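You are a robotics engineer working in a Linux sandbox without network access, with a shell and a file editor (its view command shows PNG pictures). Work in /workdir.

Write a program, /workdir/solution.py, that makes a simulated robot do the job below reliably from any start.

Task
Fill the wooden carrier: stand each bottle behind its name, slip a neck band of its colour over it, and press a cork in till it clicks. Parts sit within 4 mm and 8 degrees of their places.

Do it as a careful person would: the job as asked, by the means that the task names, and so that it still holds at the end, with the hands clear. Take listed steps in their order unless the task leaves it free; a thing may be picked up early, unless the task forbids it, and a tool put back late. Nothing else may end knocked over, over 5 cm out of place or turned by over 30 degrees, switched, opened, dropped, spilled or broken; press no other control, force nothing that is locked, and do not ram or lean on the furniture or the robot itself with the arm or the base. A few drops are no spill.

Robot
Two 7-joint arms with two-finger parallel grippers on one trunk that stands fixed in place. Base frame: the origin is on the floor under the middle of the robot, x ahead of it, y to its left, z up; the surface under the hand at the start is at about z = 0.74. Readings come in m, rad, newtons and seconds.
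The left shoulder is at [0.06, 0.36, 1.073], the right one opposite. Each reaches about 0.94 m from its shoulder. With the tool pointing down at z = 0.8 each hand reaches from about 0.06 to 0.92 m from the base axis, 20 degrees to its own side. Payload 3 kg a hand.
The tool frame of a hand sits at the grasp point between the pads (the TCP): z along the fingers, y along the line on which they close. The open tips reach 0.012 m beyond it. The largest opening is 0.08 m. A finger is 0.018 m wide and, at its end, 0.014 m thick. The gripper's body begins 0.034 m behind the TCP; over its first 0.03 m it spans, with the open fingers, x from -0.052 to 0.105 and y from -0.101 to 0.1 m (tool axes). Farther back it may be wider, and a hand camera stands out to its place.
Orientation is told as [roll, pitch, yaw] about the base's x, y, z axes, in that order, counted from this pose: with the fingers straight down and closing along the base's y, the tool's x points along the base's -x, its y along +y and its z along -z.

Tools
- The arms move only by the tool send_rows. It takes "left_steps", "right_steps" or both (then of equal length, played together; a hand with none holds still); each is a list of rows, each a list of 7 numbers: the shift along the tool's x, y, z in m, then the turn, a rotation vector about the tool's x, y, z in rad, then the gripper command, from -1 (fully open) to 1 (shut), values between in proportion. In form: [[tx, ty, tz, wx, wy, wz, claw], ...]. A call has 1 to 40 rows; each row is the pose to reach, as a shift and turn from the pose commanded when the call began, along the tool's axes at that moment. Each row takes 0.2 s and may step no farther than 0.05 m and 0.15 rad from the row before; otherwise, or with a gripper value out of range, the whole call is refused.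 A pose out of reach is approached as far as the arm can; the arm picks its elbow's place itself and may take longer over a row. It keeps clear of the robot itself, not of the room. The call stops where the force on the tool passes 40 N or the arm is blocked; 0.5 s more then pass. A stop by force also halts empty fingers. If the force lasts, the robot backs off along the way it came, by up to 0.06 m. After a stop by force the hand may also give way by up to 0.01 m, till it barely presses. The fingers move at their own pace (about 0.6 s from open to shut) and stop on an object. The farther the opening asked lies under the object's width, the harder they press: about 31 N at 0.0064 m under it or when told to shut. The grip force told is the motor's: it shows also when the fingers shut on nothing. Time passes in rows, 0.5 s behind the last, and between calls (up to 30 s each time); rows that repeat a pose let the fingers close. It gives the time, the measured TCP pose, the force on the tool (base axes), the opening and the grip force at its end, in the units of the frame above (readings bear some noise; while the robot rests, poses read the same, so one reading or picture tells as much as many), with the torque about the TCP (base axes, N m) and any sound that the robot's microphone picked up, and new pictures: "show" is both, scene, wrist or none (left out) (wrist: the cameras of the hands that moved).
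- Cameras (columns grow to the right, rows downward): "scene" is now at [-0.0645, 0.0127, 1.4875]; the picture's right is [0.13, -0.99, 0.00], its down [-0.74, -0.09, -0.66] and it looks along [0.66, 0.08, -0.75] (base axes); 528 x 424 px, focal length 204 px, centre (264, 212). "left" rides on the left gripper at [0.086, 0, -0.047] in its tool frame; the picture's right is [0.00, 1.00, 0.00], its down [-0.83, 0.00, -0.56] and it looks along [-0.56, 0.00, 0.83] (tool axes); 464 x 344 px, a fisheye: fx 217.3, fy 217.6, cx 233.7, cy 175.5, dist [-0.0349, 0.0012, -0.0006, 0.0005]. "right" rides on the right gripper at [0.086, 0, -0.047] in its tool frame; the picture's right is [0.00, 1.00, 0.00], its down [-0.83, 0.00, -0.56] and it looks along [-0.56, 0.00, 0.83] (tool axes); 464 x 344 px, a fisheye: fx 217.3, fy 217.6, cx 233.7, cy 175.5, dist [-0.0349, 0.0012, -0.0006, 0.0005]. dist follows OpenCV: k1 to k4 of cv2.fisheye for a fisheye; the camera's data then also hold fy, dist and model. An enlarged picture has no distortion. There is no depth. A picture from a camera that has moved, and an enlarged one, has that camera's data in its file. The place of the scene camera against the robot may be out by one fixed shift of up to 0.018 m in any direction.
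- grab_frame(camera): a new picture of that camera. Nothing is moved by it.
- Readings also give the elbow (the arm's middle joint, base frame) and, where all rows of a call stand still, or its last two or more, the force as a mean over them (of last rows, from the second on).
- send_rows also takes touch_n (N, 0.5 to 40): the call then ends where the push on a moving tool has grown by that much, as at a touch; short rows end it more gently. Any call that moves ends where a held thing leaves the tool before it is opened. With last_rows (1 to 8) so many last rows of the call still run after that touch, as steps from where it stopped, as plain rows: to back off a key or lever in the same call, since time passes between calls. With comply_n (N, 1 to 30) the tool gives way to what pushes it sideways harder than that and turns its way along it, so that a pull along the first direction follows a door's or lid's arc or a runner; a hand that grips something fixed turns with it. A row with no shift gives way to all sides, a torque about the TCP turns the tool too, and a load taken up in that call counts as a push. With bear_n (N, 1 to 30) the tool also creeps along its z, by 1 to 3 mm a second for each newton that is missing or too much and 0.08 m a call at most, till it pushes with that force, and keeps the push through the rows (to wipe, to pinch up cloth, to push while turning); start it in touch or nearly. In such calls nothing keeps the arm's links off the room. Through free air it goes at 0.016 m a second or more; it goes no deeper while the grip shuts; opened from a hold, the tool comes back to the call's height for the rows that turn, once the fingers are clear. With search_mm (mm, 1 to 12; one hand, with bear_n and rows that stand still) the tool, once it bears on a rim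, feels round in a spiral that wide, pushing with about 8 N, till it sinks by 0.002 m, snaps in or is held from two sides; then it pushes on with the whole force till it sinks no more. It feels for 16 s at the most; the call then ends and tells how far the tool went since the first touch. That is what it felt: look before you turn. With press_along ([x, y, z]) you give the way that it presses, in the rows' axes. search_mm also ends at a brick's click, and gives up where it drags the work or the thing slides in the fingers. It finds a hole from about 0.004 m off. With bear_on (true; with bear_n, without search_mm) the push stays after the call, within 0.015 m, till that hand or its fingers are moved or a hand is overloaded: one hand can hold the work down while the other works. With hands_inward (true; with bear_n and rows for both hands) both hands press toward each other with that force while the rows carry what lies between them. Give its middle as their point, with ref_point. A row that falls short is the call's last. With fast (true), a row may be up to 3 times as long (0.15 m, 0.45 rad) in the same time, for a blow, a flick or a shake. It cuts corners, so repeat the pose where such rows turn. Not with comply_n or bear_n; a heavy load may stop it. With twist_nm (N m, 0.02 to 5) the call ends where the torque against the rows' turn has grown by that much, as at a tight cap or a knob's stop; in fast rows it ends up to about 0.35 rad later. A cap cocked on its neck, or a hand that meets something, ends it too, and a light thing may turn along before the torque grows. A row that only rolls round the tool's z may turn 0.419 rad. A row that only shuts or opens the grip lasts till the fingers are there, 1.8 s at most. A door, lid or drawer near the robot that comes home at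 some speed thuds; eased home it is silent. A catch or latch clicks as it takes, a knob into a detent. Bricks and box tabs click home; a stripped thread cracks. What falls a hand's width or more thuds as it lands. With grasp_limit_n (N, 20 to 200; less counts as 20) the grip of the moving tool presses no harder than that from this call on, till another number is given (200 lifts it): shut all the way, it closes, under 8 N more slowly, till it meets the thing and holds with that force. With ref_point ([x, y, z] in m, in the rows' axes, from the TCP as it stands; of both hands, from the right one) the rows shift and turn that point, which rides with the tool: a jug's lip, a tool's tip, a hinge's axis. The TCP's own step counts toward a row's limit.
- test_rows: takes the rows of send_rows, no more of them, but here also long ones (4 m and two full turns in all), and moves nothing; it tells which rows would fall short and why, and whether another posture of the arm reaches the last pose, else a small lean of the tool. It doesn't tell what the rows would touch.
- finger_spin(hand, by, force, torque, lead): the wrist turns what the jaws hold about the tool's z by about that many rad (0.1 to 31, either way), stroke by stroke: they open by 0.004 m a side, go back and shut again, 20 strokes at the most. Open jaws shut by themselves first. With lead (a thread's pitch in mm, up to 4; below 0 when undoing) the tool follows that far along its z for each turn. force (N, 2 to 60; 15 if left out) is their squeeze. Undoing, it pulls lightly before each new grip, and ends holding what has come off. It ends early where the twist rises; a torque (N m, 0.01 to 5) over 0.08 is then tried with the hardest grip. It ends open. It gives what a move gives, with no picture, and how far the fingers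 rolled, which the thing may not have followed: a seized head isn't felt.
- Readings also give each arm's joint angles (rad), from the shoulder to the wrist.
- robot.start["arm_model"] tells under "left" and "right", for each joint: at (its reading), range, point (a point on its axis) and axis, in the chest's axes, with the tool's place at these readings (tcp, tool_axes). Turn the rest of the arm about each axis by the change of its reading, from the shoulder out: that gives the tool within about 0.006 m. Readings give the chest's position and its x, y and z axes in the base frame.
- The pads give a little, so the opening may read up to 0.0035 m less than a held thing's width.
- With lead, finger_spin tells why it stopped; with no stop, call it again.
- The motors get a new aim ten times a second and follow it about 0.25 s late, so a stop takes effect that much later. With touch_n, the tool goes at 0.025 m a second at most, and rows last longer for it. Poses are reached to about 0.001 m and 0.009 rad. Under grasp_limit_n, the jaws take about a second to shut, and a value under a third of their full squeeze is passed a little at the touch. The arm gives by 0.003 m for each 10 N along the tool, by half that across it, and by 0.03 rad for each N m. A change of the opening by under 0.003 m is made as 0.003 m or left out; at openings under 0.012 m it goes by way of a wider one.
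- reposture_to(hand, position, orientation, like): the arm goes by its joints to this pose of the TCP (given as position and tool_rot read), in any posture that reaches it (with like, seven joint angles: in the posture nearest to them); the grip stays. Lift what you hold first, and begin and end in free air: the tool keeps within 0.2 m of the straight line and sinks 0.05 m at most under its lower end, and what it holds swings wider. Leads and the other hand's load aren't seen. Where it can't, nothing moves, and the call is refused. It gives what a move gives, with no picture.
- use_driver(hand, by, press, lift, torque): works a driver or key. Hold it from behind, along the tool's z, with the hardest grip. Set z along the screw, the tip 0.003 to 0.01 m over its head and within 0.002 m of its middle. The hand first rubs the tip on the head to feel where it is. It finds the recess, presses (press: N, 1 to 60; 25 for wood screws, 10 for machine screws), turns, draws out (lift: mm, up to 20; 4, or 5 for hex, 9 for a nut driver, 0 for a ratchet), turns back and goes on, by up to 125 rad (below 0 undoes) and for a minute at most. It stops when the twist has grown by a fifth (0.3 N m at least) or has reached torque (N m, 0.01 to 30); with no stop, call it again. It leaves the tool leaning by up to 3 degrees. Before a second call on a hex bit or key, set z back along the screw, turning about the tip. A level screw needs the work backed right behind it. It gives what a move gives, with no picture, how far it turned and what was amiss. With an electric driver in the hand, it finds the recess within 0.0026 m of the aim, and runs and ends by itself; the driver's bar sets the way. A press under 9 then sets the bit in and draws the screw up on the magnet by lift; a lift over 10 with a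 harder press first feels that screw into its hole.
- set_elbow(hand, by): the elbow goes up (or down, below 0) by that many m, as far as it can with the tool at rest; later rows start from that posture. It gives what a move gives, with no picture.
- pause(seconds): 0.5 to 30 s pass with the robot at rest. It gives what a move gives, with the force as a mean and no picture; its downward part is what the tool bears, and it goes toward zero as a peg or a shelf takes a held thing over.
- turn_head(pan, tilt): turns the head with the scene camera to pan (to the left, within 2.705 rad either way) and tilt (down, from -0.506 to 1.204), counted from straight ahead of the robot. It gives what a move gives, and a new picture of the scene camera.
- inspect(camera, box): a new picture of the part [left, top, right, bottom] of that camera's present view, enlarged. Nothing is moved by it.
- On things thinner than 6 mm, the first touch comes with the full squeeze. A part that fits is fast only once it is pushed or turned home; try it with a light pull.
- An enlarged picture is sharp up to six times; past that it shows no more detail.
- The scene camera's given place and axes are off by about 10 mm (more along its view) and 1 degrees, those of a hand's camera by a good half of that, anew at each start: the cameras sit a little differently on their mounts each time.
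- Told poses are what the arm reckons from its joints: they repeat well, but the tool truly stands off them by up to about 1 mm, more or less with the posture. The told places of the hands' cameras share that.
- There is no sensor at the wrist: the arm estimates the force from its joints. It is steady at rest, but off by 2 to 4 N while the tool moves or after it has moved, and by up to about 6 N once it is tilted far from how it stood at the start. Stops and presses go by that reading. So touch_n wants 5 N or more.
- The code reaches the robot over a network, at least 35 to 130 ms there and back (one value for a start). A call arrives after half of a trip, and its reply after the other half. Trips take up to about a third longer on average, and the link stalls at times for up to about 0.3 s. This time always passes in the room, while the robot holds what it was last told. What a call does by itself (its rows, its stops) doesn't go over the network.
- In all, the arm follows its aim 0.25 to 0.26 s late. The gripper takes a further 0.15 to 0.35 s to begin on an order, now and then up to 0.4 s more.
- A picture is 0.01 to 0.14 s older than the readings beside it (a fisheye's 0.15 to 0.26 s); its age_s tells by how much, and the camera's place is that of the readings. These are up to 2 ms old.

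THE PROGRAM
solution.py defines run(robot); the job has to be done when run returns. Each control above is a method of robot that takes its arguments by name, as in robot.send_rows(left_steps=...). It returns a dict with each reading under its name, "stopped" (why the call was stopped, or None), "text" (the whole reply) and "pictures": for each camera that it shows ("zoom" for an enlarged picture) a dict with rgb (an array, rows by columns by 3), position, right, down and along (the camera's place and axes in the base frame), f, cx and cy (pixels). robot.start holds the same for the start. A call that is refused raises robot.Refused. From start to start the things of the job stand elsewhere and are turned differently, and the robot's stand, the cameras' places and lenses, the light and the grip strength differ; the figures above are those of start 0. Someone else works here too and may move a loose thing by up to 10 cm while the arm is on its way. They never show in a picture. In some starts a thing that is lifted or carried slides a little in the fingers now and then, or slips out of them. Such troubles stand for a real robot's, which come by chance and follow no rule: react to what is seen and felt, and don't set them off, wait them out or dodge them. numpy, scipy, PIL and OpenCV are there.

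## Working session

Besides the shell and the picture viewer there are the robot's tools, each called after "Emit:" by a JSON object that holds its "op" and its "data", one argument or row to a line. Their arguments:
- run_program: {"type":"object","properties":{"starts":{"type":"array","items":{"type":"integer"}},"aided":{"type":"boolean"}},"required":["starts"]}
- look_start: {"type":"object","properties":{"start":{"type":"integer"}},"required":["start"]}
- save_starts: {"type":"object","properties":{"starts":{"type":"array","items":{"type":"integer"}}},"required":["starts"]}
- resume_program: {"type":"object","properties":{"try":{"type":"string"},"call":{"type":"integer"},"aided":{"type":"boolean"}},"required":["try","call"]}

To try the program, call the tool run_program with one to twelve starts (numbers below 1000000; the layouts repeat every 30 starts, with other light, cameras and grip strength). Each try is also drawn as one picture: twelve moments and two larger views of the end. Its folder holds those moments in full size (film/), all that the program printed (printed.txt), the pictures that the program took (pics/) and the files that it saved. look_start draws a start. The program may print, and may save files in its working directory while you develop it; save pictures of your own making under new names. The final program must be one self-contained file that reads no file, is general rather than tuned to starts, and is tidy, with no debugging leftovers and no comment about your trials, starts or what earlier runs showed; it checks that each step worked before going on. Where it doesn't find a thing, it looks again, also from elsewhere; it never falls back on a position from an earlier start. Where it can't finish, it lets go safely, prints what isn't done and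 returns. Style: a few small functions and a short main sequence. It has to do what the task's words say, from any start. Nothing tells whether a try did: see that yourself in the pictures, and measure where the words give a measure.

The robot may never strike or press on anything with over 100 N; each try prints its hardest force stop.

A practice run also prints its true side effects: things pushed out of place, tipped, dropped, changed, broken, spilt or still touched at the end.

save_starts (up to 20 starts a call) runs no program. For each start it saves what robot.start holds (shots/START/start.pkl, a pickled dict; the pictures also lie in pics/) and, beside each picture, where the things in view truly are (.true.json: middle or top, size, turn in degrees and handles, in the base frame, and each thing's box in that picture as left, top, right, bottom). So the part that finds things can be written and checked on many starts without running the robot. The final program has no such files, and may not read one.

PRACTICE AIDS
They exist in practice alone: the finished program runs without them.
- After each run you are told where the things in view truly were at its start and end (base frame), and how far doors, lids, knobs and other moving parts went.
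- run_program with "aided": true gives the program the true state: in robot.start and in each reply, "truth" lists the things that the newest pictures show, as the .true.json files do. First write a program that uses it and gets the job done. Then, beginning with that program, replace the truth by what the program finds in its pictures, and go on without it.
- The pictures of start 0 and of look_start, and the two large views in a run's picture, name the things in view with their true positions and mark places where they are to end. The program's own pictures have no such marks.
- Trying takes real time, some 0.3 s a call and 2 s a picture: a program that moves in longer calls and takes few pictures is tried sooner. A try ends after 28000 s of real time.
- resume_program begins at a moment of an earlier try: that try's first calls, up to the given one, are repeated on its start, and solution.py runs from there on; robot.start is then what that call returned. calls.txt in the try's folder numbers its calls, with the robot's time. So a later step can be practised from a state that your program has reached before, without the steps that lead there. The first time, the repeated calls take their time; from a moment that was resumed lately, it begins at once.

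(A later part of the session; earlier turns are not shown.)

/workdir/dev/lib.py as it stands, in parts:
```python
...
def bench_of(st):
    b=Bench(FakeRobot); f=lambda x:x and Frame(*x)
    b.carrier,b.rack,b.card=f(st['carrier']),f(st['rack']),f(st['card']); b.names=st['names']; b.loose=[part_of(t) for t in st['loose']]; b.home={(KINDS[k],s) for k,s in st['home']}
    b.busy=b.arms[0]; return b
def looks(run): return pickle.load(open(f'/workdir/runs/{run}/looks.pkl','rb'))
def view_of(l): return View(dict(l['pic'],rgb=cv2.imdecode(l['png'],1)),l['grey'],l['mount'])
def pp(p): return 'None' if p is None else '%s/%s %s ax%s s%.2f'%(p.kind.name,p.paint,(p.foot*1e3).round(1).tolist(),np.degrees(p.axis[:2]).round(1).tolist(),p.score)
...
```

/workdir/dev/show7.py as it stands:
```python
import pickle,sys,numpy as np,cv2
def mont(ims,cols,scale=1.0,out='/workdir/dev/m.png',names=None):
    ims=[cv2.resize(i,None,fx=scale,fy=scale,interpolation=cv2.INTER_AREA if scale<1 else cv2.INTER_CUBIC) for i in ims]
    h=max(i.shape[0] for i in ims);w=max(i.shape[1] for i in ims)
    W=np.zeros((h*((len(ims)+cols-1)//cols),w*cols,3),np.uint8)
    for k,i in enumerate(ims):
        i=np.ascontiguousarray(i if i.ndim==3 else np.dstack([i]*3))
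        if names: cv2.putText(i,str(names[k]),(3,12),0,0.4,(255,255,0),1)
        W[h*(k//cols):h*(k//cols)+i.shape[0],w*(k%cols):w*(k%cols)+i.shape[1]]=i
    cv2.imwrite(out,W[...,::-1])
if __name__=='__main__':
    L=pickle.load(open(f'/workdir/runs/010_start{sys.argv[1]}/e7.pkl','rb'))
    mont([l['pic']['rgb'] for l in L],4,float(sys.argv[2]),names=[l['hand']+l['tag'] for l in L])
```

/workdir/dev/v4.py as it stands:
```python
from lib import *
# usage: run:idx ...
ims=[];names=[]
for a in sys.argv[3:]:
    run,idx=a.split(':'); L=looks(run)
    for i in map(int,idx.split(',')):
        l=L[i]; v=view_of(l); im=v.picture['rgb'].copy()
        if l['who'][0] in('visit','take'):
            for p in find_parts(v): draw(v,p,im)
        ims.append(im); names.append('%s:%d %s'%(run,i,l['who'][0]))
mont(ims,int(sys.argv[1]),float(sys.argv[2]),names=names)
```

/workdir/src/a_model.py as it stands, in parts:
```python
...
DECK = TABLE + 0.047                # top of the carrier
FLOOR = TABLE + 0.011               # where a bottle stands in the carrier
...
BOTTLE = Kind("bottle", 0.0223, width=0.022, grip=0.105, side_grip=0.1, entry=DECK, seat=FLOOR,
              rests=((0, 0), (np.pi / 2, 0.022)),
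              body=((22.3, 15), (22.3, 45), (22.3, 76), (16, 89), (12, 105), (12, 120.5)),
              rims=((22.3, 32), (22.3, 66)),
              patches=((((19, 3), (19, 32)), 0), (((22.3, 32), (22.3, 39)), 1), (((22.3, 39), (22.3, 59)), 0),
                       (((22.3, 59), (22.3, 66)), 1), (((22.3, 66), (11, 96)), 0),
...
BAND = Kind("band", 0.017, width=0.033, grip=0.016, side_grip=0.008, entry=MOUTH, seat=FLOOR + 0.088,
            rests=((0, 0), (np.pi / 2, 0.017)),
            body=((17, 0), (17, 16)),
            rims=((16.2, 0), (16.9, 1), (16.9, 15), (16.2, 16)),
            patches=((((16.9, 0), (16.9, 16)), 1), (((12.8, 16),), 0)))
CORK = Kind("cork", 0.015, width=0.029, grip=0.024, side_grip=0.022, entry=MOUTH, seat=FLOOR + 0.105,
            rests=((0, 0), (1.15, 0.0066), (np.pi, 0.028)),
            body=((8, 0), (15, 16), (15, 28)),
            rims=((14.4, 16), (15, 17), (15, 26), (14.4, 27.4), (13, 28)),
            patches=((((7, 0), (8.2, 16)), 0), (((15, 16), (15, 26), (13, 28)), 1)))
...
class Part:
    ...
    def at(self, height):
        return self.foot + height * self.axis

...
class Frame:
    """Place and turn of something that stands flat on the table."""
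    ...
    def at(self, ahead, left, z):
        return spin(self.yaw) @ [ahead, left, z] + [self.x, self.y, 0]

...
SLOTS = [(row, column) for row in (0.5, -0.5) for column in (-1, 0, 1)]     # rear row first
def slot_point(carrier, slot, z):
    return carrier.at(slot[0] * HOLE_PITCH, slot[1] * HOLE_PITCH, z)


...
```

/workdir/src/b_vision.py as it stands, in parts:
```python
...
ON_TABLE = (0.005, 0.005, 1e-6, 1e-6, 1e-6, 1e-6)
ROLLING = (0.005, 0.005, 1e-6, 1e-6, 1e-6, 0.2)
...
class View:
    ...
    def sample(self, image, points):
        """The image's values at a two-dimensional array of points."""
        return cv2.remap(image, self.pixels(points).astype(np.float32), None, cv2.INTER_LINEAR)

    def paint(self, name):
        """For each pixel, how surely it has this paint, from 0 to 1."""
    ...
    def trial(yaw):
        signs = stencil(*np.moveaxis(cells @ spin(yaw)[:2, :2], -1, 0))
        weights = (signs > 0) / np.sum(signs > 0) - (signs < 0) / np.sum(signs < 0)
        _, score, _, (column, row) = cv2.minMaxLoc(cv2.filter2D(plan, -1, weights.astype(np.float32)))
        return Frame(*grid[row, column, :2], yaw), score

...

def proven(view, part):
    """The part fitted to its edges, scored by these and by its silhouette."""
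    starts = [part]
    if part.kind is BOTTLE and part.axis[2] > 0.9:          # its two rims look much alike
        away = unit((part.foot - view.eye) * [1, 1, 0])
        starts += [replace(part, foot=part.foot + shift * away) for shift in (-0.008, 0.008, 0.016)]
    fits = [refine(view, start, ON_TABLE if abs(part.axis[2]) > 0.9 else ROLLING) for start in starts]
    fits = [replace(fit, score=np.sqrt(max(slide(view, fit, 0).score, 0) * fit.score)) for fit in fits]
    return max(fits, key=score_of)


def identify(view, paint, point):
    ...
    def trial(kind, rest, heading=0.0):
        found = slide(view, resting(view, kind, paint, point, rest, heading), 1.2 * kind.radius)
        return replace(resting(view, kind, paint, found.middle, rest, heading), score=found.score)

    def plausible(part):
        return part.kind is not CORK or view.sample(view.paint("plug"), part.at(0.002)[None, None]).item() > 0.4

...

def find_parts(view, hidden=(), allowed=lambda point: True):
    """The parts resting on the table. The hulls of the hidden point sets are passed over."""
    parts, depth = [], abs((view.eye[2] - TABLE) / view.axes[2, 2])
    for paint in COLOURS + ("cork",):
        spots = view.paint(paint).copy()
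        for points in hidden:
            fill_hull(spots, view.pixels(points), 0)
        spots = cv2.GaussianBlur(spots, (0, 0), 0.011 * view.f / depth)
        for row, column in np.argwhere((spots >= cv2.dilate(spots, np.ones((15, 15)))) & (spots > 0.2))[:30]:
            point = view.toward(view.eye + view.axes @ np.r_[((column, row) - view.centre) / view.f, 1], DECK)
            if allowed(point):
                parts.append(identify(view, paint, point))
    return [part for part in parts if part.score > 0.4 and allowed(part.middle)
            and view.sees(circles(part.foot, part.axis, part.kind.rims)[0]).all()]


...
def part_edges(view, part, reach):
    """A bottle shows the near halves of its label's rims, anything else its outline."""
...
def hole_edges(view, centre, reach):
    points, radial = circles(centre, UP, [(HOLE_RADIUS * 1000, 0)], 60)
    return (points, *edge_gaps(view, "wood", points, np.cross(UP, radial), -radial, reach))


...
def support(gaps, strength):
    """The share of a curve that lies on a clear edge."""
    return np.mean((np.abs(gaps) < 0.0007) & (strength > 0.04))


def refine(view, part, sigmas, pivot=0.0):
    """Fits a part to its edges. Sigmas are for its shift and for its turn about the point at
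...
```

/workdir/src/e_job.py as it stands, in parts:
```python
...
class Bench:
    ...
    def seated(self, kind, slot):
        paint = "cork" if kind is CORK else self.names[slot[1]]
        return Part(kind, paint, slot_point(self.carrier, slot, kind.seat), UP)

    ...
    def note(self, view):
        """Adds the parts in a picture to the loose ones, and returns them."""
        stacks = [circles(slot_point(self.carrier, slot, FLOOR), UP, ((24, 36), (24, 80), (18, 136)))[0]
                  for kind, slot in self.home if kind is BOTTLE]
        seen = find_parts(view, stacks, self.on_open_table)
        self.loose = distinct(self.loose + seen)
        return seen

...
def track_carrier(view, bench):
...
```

```bash
cd /workdir && grep -A16 "499.9 plan" runs/018_start11/log.txt | cut -c1-170; grep -h is_home runs/018_*/log.txt | grep refine | sed 's/.*is_home \([a-z]*\).* s\([0-9.]*\) d.*/\1 \2/' | sort | awk '{a[$1]=a[$1]" "$2} END{for(k in a)print k,a[k]}'; cd dev; python3 v4.py 3 1.0 018_start11:101,102,104; grep -A14 "511.8 plan" ../runs/018_start11/log.txt | tail -3 | cut -c1-150
```

```text
 499.9 plan (-0.5, 0) cost 7.96 right cork/cork foot[739.0, -179.9, 746.6] ax[-3.8, -52.2, 0.4] s0.95 tw73 tl18 False
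 506.8  #276 l park 31 [380.5, 469.1, 1123.2] tw-19 tl-0 F [2.2, 0.0, 0.3] w 0.0486 
 511.8  #277 r visit 20 [731.7, -267.2, 961.6] tw78 tl-5 F [0.8, -0.5, 0.6] w 0.0453 
 511.8  #278 look 101 ['visit', 'confirm']
 511.8 plan (-0.5, 0) cost 0.71 right cork/cork foot[737.2, -201.2, 740.0] ax[0.0, 0.0, 1.0] s0.75 tw69 tl6 True
 515.1  #279 r take 12 [737.8, -202.4, 803.9] tw70 tl6 F [0.8, -1.1, 1.9] w 0.0453 
 515.1  #280 look 102 ['take', 'bring']
 515.1 seen cork/cork foot[737.6, -204.2, 740.0] ax[-0.0, -0.0, 1.0] s0.70
 518.0  #281 r take 11 [737.4, -203.5, 764.4] tw70 tl6 F [0.8, -1.7, 1.0] w 0.0453 
 519.7  #282 r set_fingers 1 [737.5, -203.4, 764.3] tw70 tl6 F [0.8, -1.6, 0.9] w 0.0281 
 524.3  #283 r carry 20 [675.1, 147.0, 914.6] tw5 tl6 F [0.1, 0.2, 0.2] w 0.0281 
 524.3  #284 look 103 ['measure_slot', 'line_up']
 524.3 track [0.2, -0.2, -5.8] 0.53
 524.3 refine measure_slot bottle/yellow foot[674.7, 147.2, 751.0] ax[0.0, 0.0, 1.0] s0.71 d [0.2, 0.3, 0.0]
 524.3  #285 look 104 ['measure_held', 'line_up']
 524.3 refine measure_held cork/cork foot[2.7, 0.7, 24.0] ax[-5.9, 0.0, -1.0] s0.32 d [-0.5, 0.7, -0.2]
 524.3 refine measure_held cork/cork foot[3.3, 0.3, 23.1] ax[3.1, -0.0, -1.0] s0.71 d [0.6, 0.3, -0.4]
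cork  0.96 0.98 0.98 0.98 0.99 0.99 0.99 0.99 1.00 1.00 1.00 1.00 1.00 1.00 1.00 1.00 1.00 1.00 1.00 1.00 1.00 1.00 1.00
band  0.93 0.93 0.94 0.94 0.95 0.95 0.95 0.95 0.96 0.96 0.97 0.97 0.97 0.97 0.97 0.97 0.97 0.98 0.98 0.98 0.98 0.99 1.00 1.00
bottle  0.74 0.80 0.84 0.85 0.88 0.88 0.88 0.89 0.89 0.89 0.89 0.89 0.90 0.91 0.91 0.92 0.94 0.94 0.94 0.96 0.96 0.96 0.96 0.98
 524.3 refine measure_held cork/cork foot[3.3, 0.3, 23.1] ax[3.1, -0.0, -1.0] s0.71 d [0.6, 0.3, -0.4]
 524.3 refine measure_held cork/cork foot[6.2, 0.2, 21.8] ax[-2.1, -0.0, -1.0] s0.64 d [0.7, 0.2, -0.3]
 524.3 refine measure_held cork/cork foot[0.5, 0.1, 24.1] ax[7.2, -0.0, -1.0] s0.80 d [0.7, 0.1, -0.2]
```

View /workdir/dev/m.png

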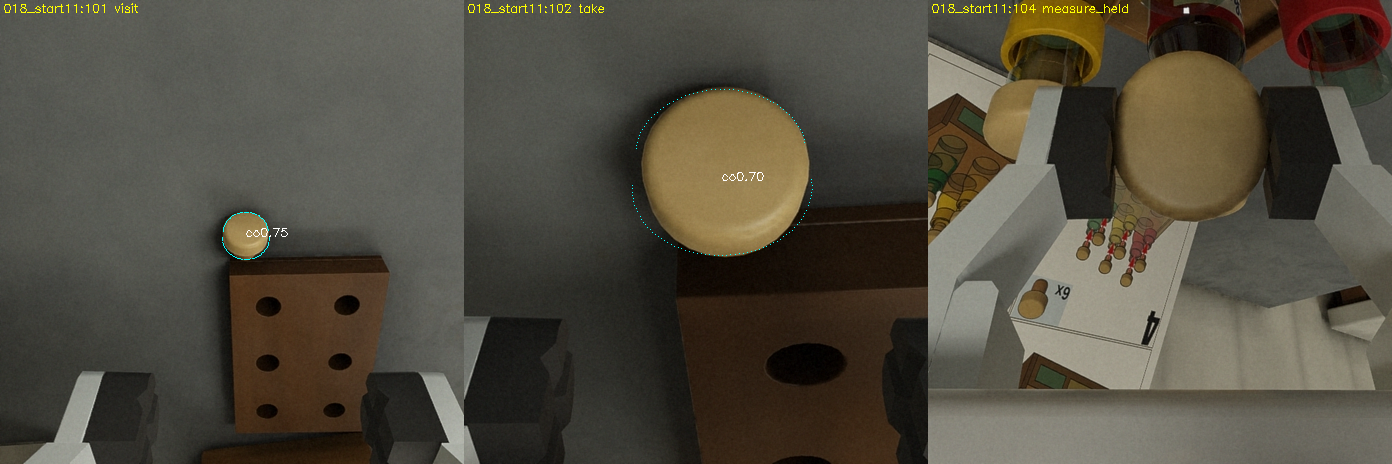

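```bash
cd /workdir && python3 - <<'E'
import re
s=open('src/b_vision.py').read()
old=s[s.index("    def plausible(part):"):s.index("def find_parts(")]
new='''    def needed(part):
        """The score that makes a fallen part credible: more, if a cork's plug is not seen."""
        plug = part.kind is not CORK or view.sample(view.paint("plug"), part.at(0.002)[None, None]).item() > 0.4
        return 0.62 if plug else 0.87

    kinds = [CORK] if paint == "cork" else [BOTTLE, BAND]
    best = max((proven(view, trial(kind, kind.rests[0])) for kind in kinds), key=score_of)
    for kind in kinds if best.score < (0.85 if paint == "cork" else 0.75) else ():
        fallen = [trial(kind, rest, heading) for rest in kind.rests[1:]
                  for heading in np.arange(0, 2 * np.pi, np.pi / 8 if rest[0] < 3 else 7)]
        for part in sorted(fallen, key=lambda part: part.score - needed(part))[-3:]:
            part = proven(view, part)
            best = part if part.score > max(best.score + 0.1, needed(part)) else best
    return best


'''
open('src/b_vision.py','w').write(s.replace(old,new))
E
cat > dev/t1.py <<'E'
from lib import *
from multiprocessing import Pool
def job(run):
    out=[]
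    for i,l in enumerate(looks(run)):
        if l['who'][0]=='take' or (l['who'][0]=='visit' and l['who'][1] in('confirm','survey','search','<listcomp>')):
            v=view_of(l); b=bench_of(l['state'])
            if b.carrier is None: continue
            if b.card is None: b.card=bench_of(looks(run)[-1]['state']).card
            b.loose=[]
            for p in b.note(v):
                if p.axis[2]<0.9: out.append('%s %d %s %s'%(run,i,l['who'][0],pp(p)))
    return out
with Pool(2) as P:
    for o in P.map(job,sys.argv[1:]): print(*o,sep='\n')
E
cd dev; time python3 t1.py 018_start11 018_start9 018_start0 018_start4 014_start1 014_start2 014_start3 014_start10 014_start15 014_start17
```

```text
018_start11 14 visit cork/cork [738.6, -179.8, 746.6] ax[-3.5, -52.2] s0.91
018_start11 15 visit cork/cork [737.4, -180.0, 746.6] ax[-0.2, -52.3] s0.86
018_start11 16 visit cork/cork [739.0, -180.2, 746.6] ax[-4.3, -52.1] s0.82
018_start11 17 visit cork/cork [823.5, -27.7, 746.6] ax[50.6, 13.4] s0.94
018_start11 80 visit cork/cork [742.0, -179.9, 746.6] ax[-5.0, -52.1] s0.88
018_start11 101 visit cork/cork [737.8, -193.7, 768.0] ax[0.0, 0.0] s0.91
018_start11 102 take cork/cork [750.8, -184.9, 746.6] ax[-35.7, -38.2] s0.89
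018_start9 8 visit cork/cork [591.6, -187.3, 746.6] ax[-52.0, -5.9] s0.80
018_start9 14 visit cork/cork [589.6, -187.6, 746.6] ax[-52.1, -5.1] s0.96
018_start9 15 visit cork/cork [589.2, -189.7, 746.6] ax[-52.2, 2.3] s0.95
018_start9 16 visit cork/cork [580.1, -171.3, 746.6] ax[-26.0, -45.4] s0.88
018_start9 17 visit cork/cork [585.2, -176.0, 746.6] ax[-38.4, -35.5] s0.88
018_start9 53 visit cork/cork [590.9, -188.8, 746.6] ax[-52.2, -3.5] s0.96
018_start9 58 visit cork/cork [569.0, -209.5, 746.6] ax[7.3, 51.8] s0.88
018_start9 78 visit cork/cork [590.8, -189.0, 746.6] ax[-52.2, -3.9] s0.92
018_start9 103 visit cork/cork [576.4, -189.7, 768.0] ax[0.0, -0.0] s0.89
018_start9 104 take cork/cork [588.8, -197.8, 746.6] ax[-48.3, 20.1] s0.92


014_start1 17 visit band/yellow [634.4, 305.7, 757.0] ax[44.8, -35.7] s0.62
014_start2 16 visit cork/cork [794.2, -58.5, 768.0] ax[0.0, 0.0] s0.91
014_start2 17 visit cork/cork [822.3, 168.4, 768.0] ax[0.0, 0.0] s0.89
014_start3 16 visit cork/cork [768.6, -3.5, 768.0] ax[0.0, 0.0] s0.91
014_start3 17 visit cork/cork [826.6, 103.3, 768.0] ax[0.0, 0.0] s0.90
014_start10 7 visit cork/cork [477.7, 315.5, 746.6] ax[-49.4, 17.2] s0.94
014_start10 8 visit cork/cork [478.3, 324.2, 746.6] ax[-52.2, -3.8] s0.94
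014_start15 16 visit cork/cork [744.3, -205.5, 746.6] ax[51.0, 11.5] s0.90
014_start15 16 visit cork/cork [779.3, -93.9, 768.0] ax[0.0, 0.0] s0.90
014_start17 15 visit cork/cork [683.8, -165.1, 746.6] ax[-51.8, -6.9] s0.89
014_start17 16 visit cork/cork [679.8, -163.6, 768.0] ax[0.0, 0.0] s0.89
014_start17 16 visit cork/cork [758.0, -190.5, 768.0] ax[0.0, 0.0] s0.92
014_start17 17 visit cork/cork [377.3, 82.7, 746.6] ax[-19.0, -48.7] s0.94
014_start17 17 visit cork/cork [846.4, 87.7, 768.0] ax[0.0, 0.0] s0.92
real	1m43.660s
user	2m54.864s
sys	0m1.264s
```

```bash
cd /workdir/dev && cat > t2.py <<'E'
from lib import *
def per_slot(view,b,carrier):
    out=[]
    for slot in SLOTS:
        if (BOTTLE,slot) in b.home: e=part_edges(view,replace(b.seated(BOTTLE,slot),foot=slot_point(carrier,slot,FLOOR)),0.001)
        else: e=hole_edges(view,slot_point(carrier,slot,DECK),0.001)
        out.append(support(*e[2:]))
    return np.sort(out)[::-1]
rng=np.random.default_rng(0); good=[];bad=[]
for run in ('018_start11','018_start9','018_start0','018_start4'):
    for i,l in enumerate(looks(run)):
        if l['who'][0]!='measure_slot': continue
        v=view_of(l); b=bench_of(l['state']); c0=b.carrier
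        c,s=track_carrier(v,b); ps=per_slot(v,b,c); good.append((s,ps[0],ps[:2].mean(),ps[:3].mean()))
        if s<0.35: print(run,i,round(s,2),ps.round(2))
        for k in range(4):
            a=rng.uniform(0,6.28); d=rng.uniform(.015,.1)
            b.carrier=Frame(c0.x+d*np.cos(a),c0.y+d*np.sin(a),c0.yaw); c,s=track_carrier(v,b); ps=per_slot(v,b,c); bad.append((s,ps[0],ps[:2].mean(),ps[:3].mean()))
print(np.percentile(good,[0,2,5,10,50],axis=0).round(2)); print(np.percentile(bad,[50,90,95,98,100],axis=0).round(2))
E
python3 t2.py
```

```text
018_start11 105 0.32 [0.48 0.   0.   0.   0.   0.  ]
018_start11 107 0.27 [0.42 0.   0.   0.   0.   0.  ]
018_start9 107 0.22 [0.67 0.04 0.   0.   0.   0.  ]
[[0.22 0.42 0.21 0.14]
 [0.3  0.6  0.31 0.21]
 [0.42 0.68 0.64 0.53]
 [0.45 0.71 0.66 0.58]
 [0.59 0.79 0.75 0.71]]
[[ nan 0.1  0.07 0.05]
 [ nan 0.31 0.21 0.16]
 [ nan 0.48 0.29 0.22]
 [ nan 0.6  0.39 0.28]
 [ nan 1.   0.64 0.59]]
numpy/_core/fromnumeric.py:3860: RuntimeWarning: Mean of empty slice.
  return _methods._mean(a, axis=axis, dtype=dtype,
numpy/_core/_methods.py:144: RuntimeWarning: invalid value encountered in scalar divide
  ret = ret.dtype.type(ret / rcount)
```

```bash
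cd /workdir/dev && python3 - <<'E'
s=open('/workdir/src/b_vision.py').read()
old=s[s.index("    def needed(part):"):s.index("def find_parts(")]
new='''    def plausible(part):
        return part.kind is not CORK or view.sample(view.paint("plug"), part.at(0.002)[None, None]).item() > 0.4

    kinds = [CORK] if paint == "cork" else [BOTTLE, BAND]
    best = max((proven(view, trial(kind, kind.rests[0])) for kind in kinds), key=score_of)
    for kind in kinds if best.score < 0.75 else ():
        fallen = [trial(kind, rest, heading) for rest in kind.rests[1:]
                  for heading in np.arange(0, 2 * np.pi, np.pi / 8 if rest[0] < 3 else 7)]
        for part in sorted(filter(plausible, fallen), key=score_of)[-2:]:
            part = proven(view, part, ROLLING)
            best = part if part.score > max(best.score + 0.1, 0.62) and plausible(part) else best
    return best


'''
s=s.replace(old,new).replace("def proven(view, part):","def proven(view, part, sigmas=ON_TABLE):").replace("refine(view, start, ON_TABLE if abs(part.axis[2]) > 0.9 else ROLLING)","refine(view, start, sigmas)")
open('/workdir/src/b_vision.py','w').write(s)
E
cat > t3.py <<'E'
from lib import *
ims=[]
for s in range(20):
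    p=pickle.load(open(f'/workdir/shots/{s}/start.pkl','rb'))['pictures']['scene']
    k=200; X,Y=np.meshgrid(1.2-np.arange(int(1.1*k))/k,0.9-np.arange(int(1.8*k))/k,indexing='ij')
    P=np.dstack([X,Y,0*X+.74])-p['position']; A=np.array([p['right'],p['down'],p['along']]).T; L=P@A
    u=(L[...,:2]/L[...,2:]*p['f']+[p['cx'],p['cy']]).astype(np.float32)
    im=cv2.remap(p['rgb'],u,None,cv2.INTER_LINEAR); px=lambda x,y:(int((.9-y)*k),int((1.2-x)*k))
    cv2.rectangle(im,px(.33,-.5),px(.65,.55),(0,255,255),1); ims.append(im)
mont(ims,4,1.0)
E
python3 t3.py; grep -h " seen " ../runs/018_*/log.txt | sed 's/.*seen \([a-z]*\).* s\([0-9.]*\)/\1 \2/' | sort | awk '{a[$1]=a[$1]" "$2} END{for(k in a)print k,a[k]}'
```

```text
cork  0.00 0.00 0.67 0.70 0.90 0.93 0.93 0.94 0.94 0.95 0.95 0.96 0.96 0.97 0.97 0.97 0.97 0.97 0.97 0.97 0.97 0.97 0.97 0.97 0.97 0.97 0.97 0.98
band  0.90 0.91 0.92 0.92 0.92 0.92 0.92 0.92 0.93 0.93 0.93 0.93 0.93 0.93 0.94 0.94 0.94 0.94 0.94 0.95 0.95 0.96 0.96 0.96
bottle  0.75 0.76 0.77 0.77 0.77 0.78 0.79 0.80 0.81 0.82 0.83 0.83 0.83 0.85 0.87 0.87 0.87 0.87 0.87 0.88 0.88 0.89 0.89 0.90
```

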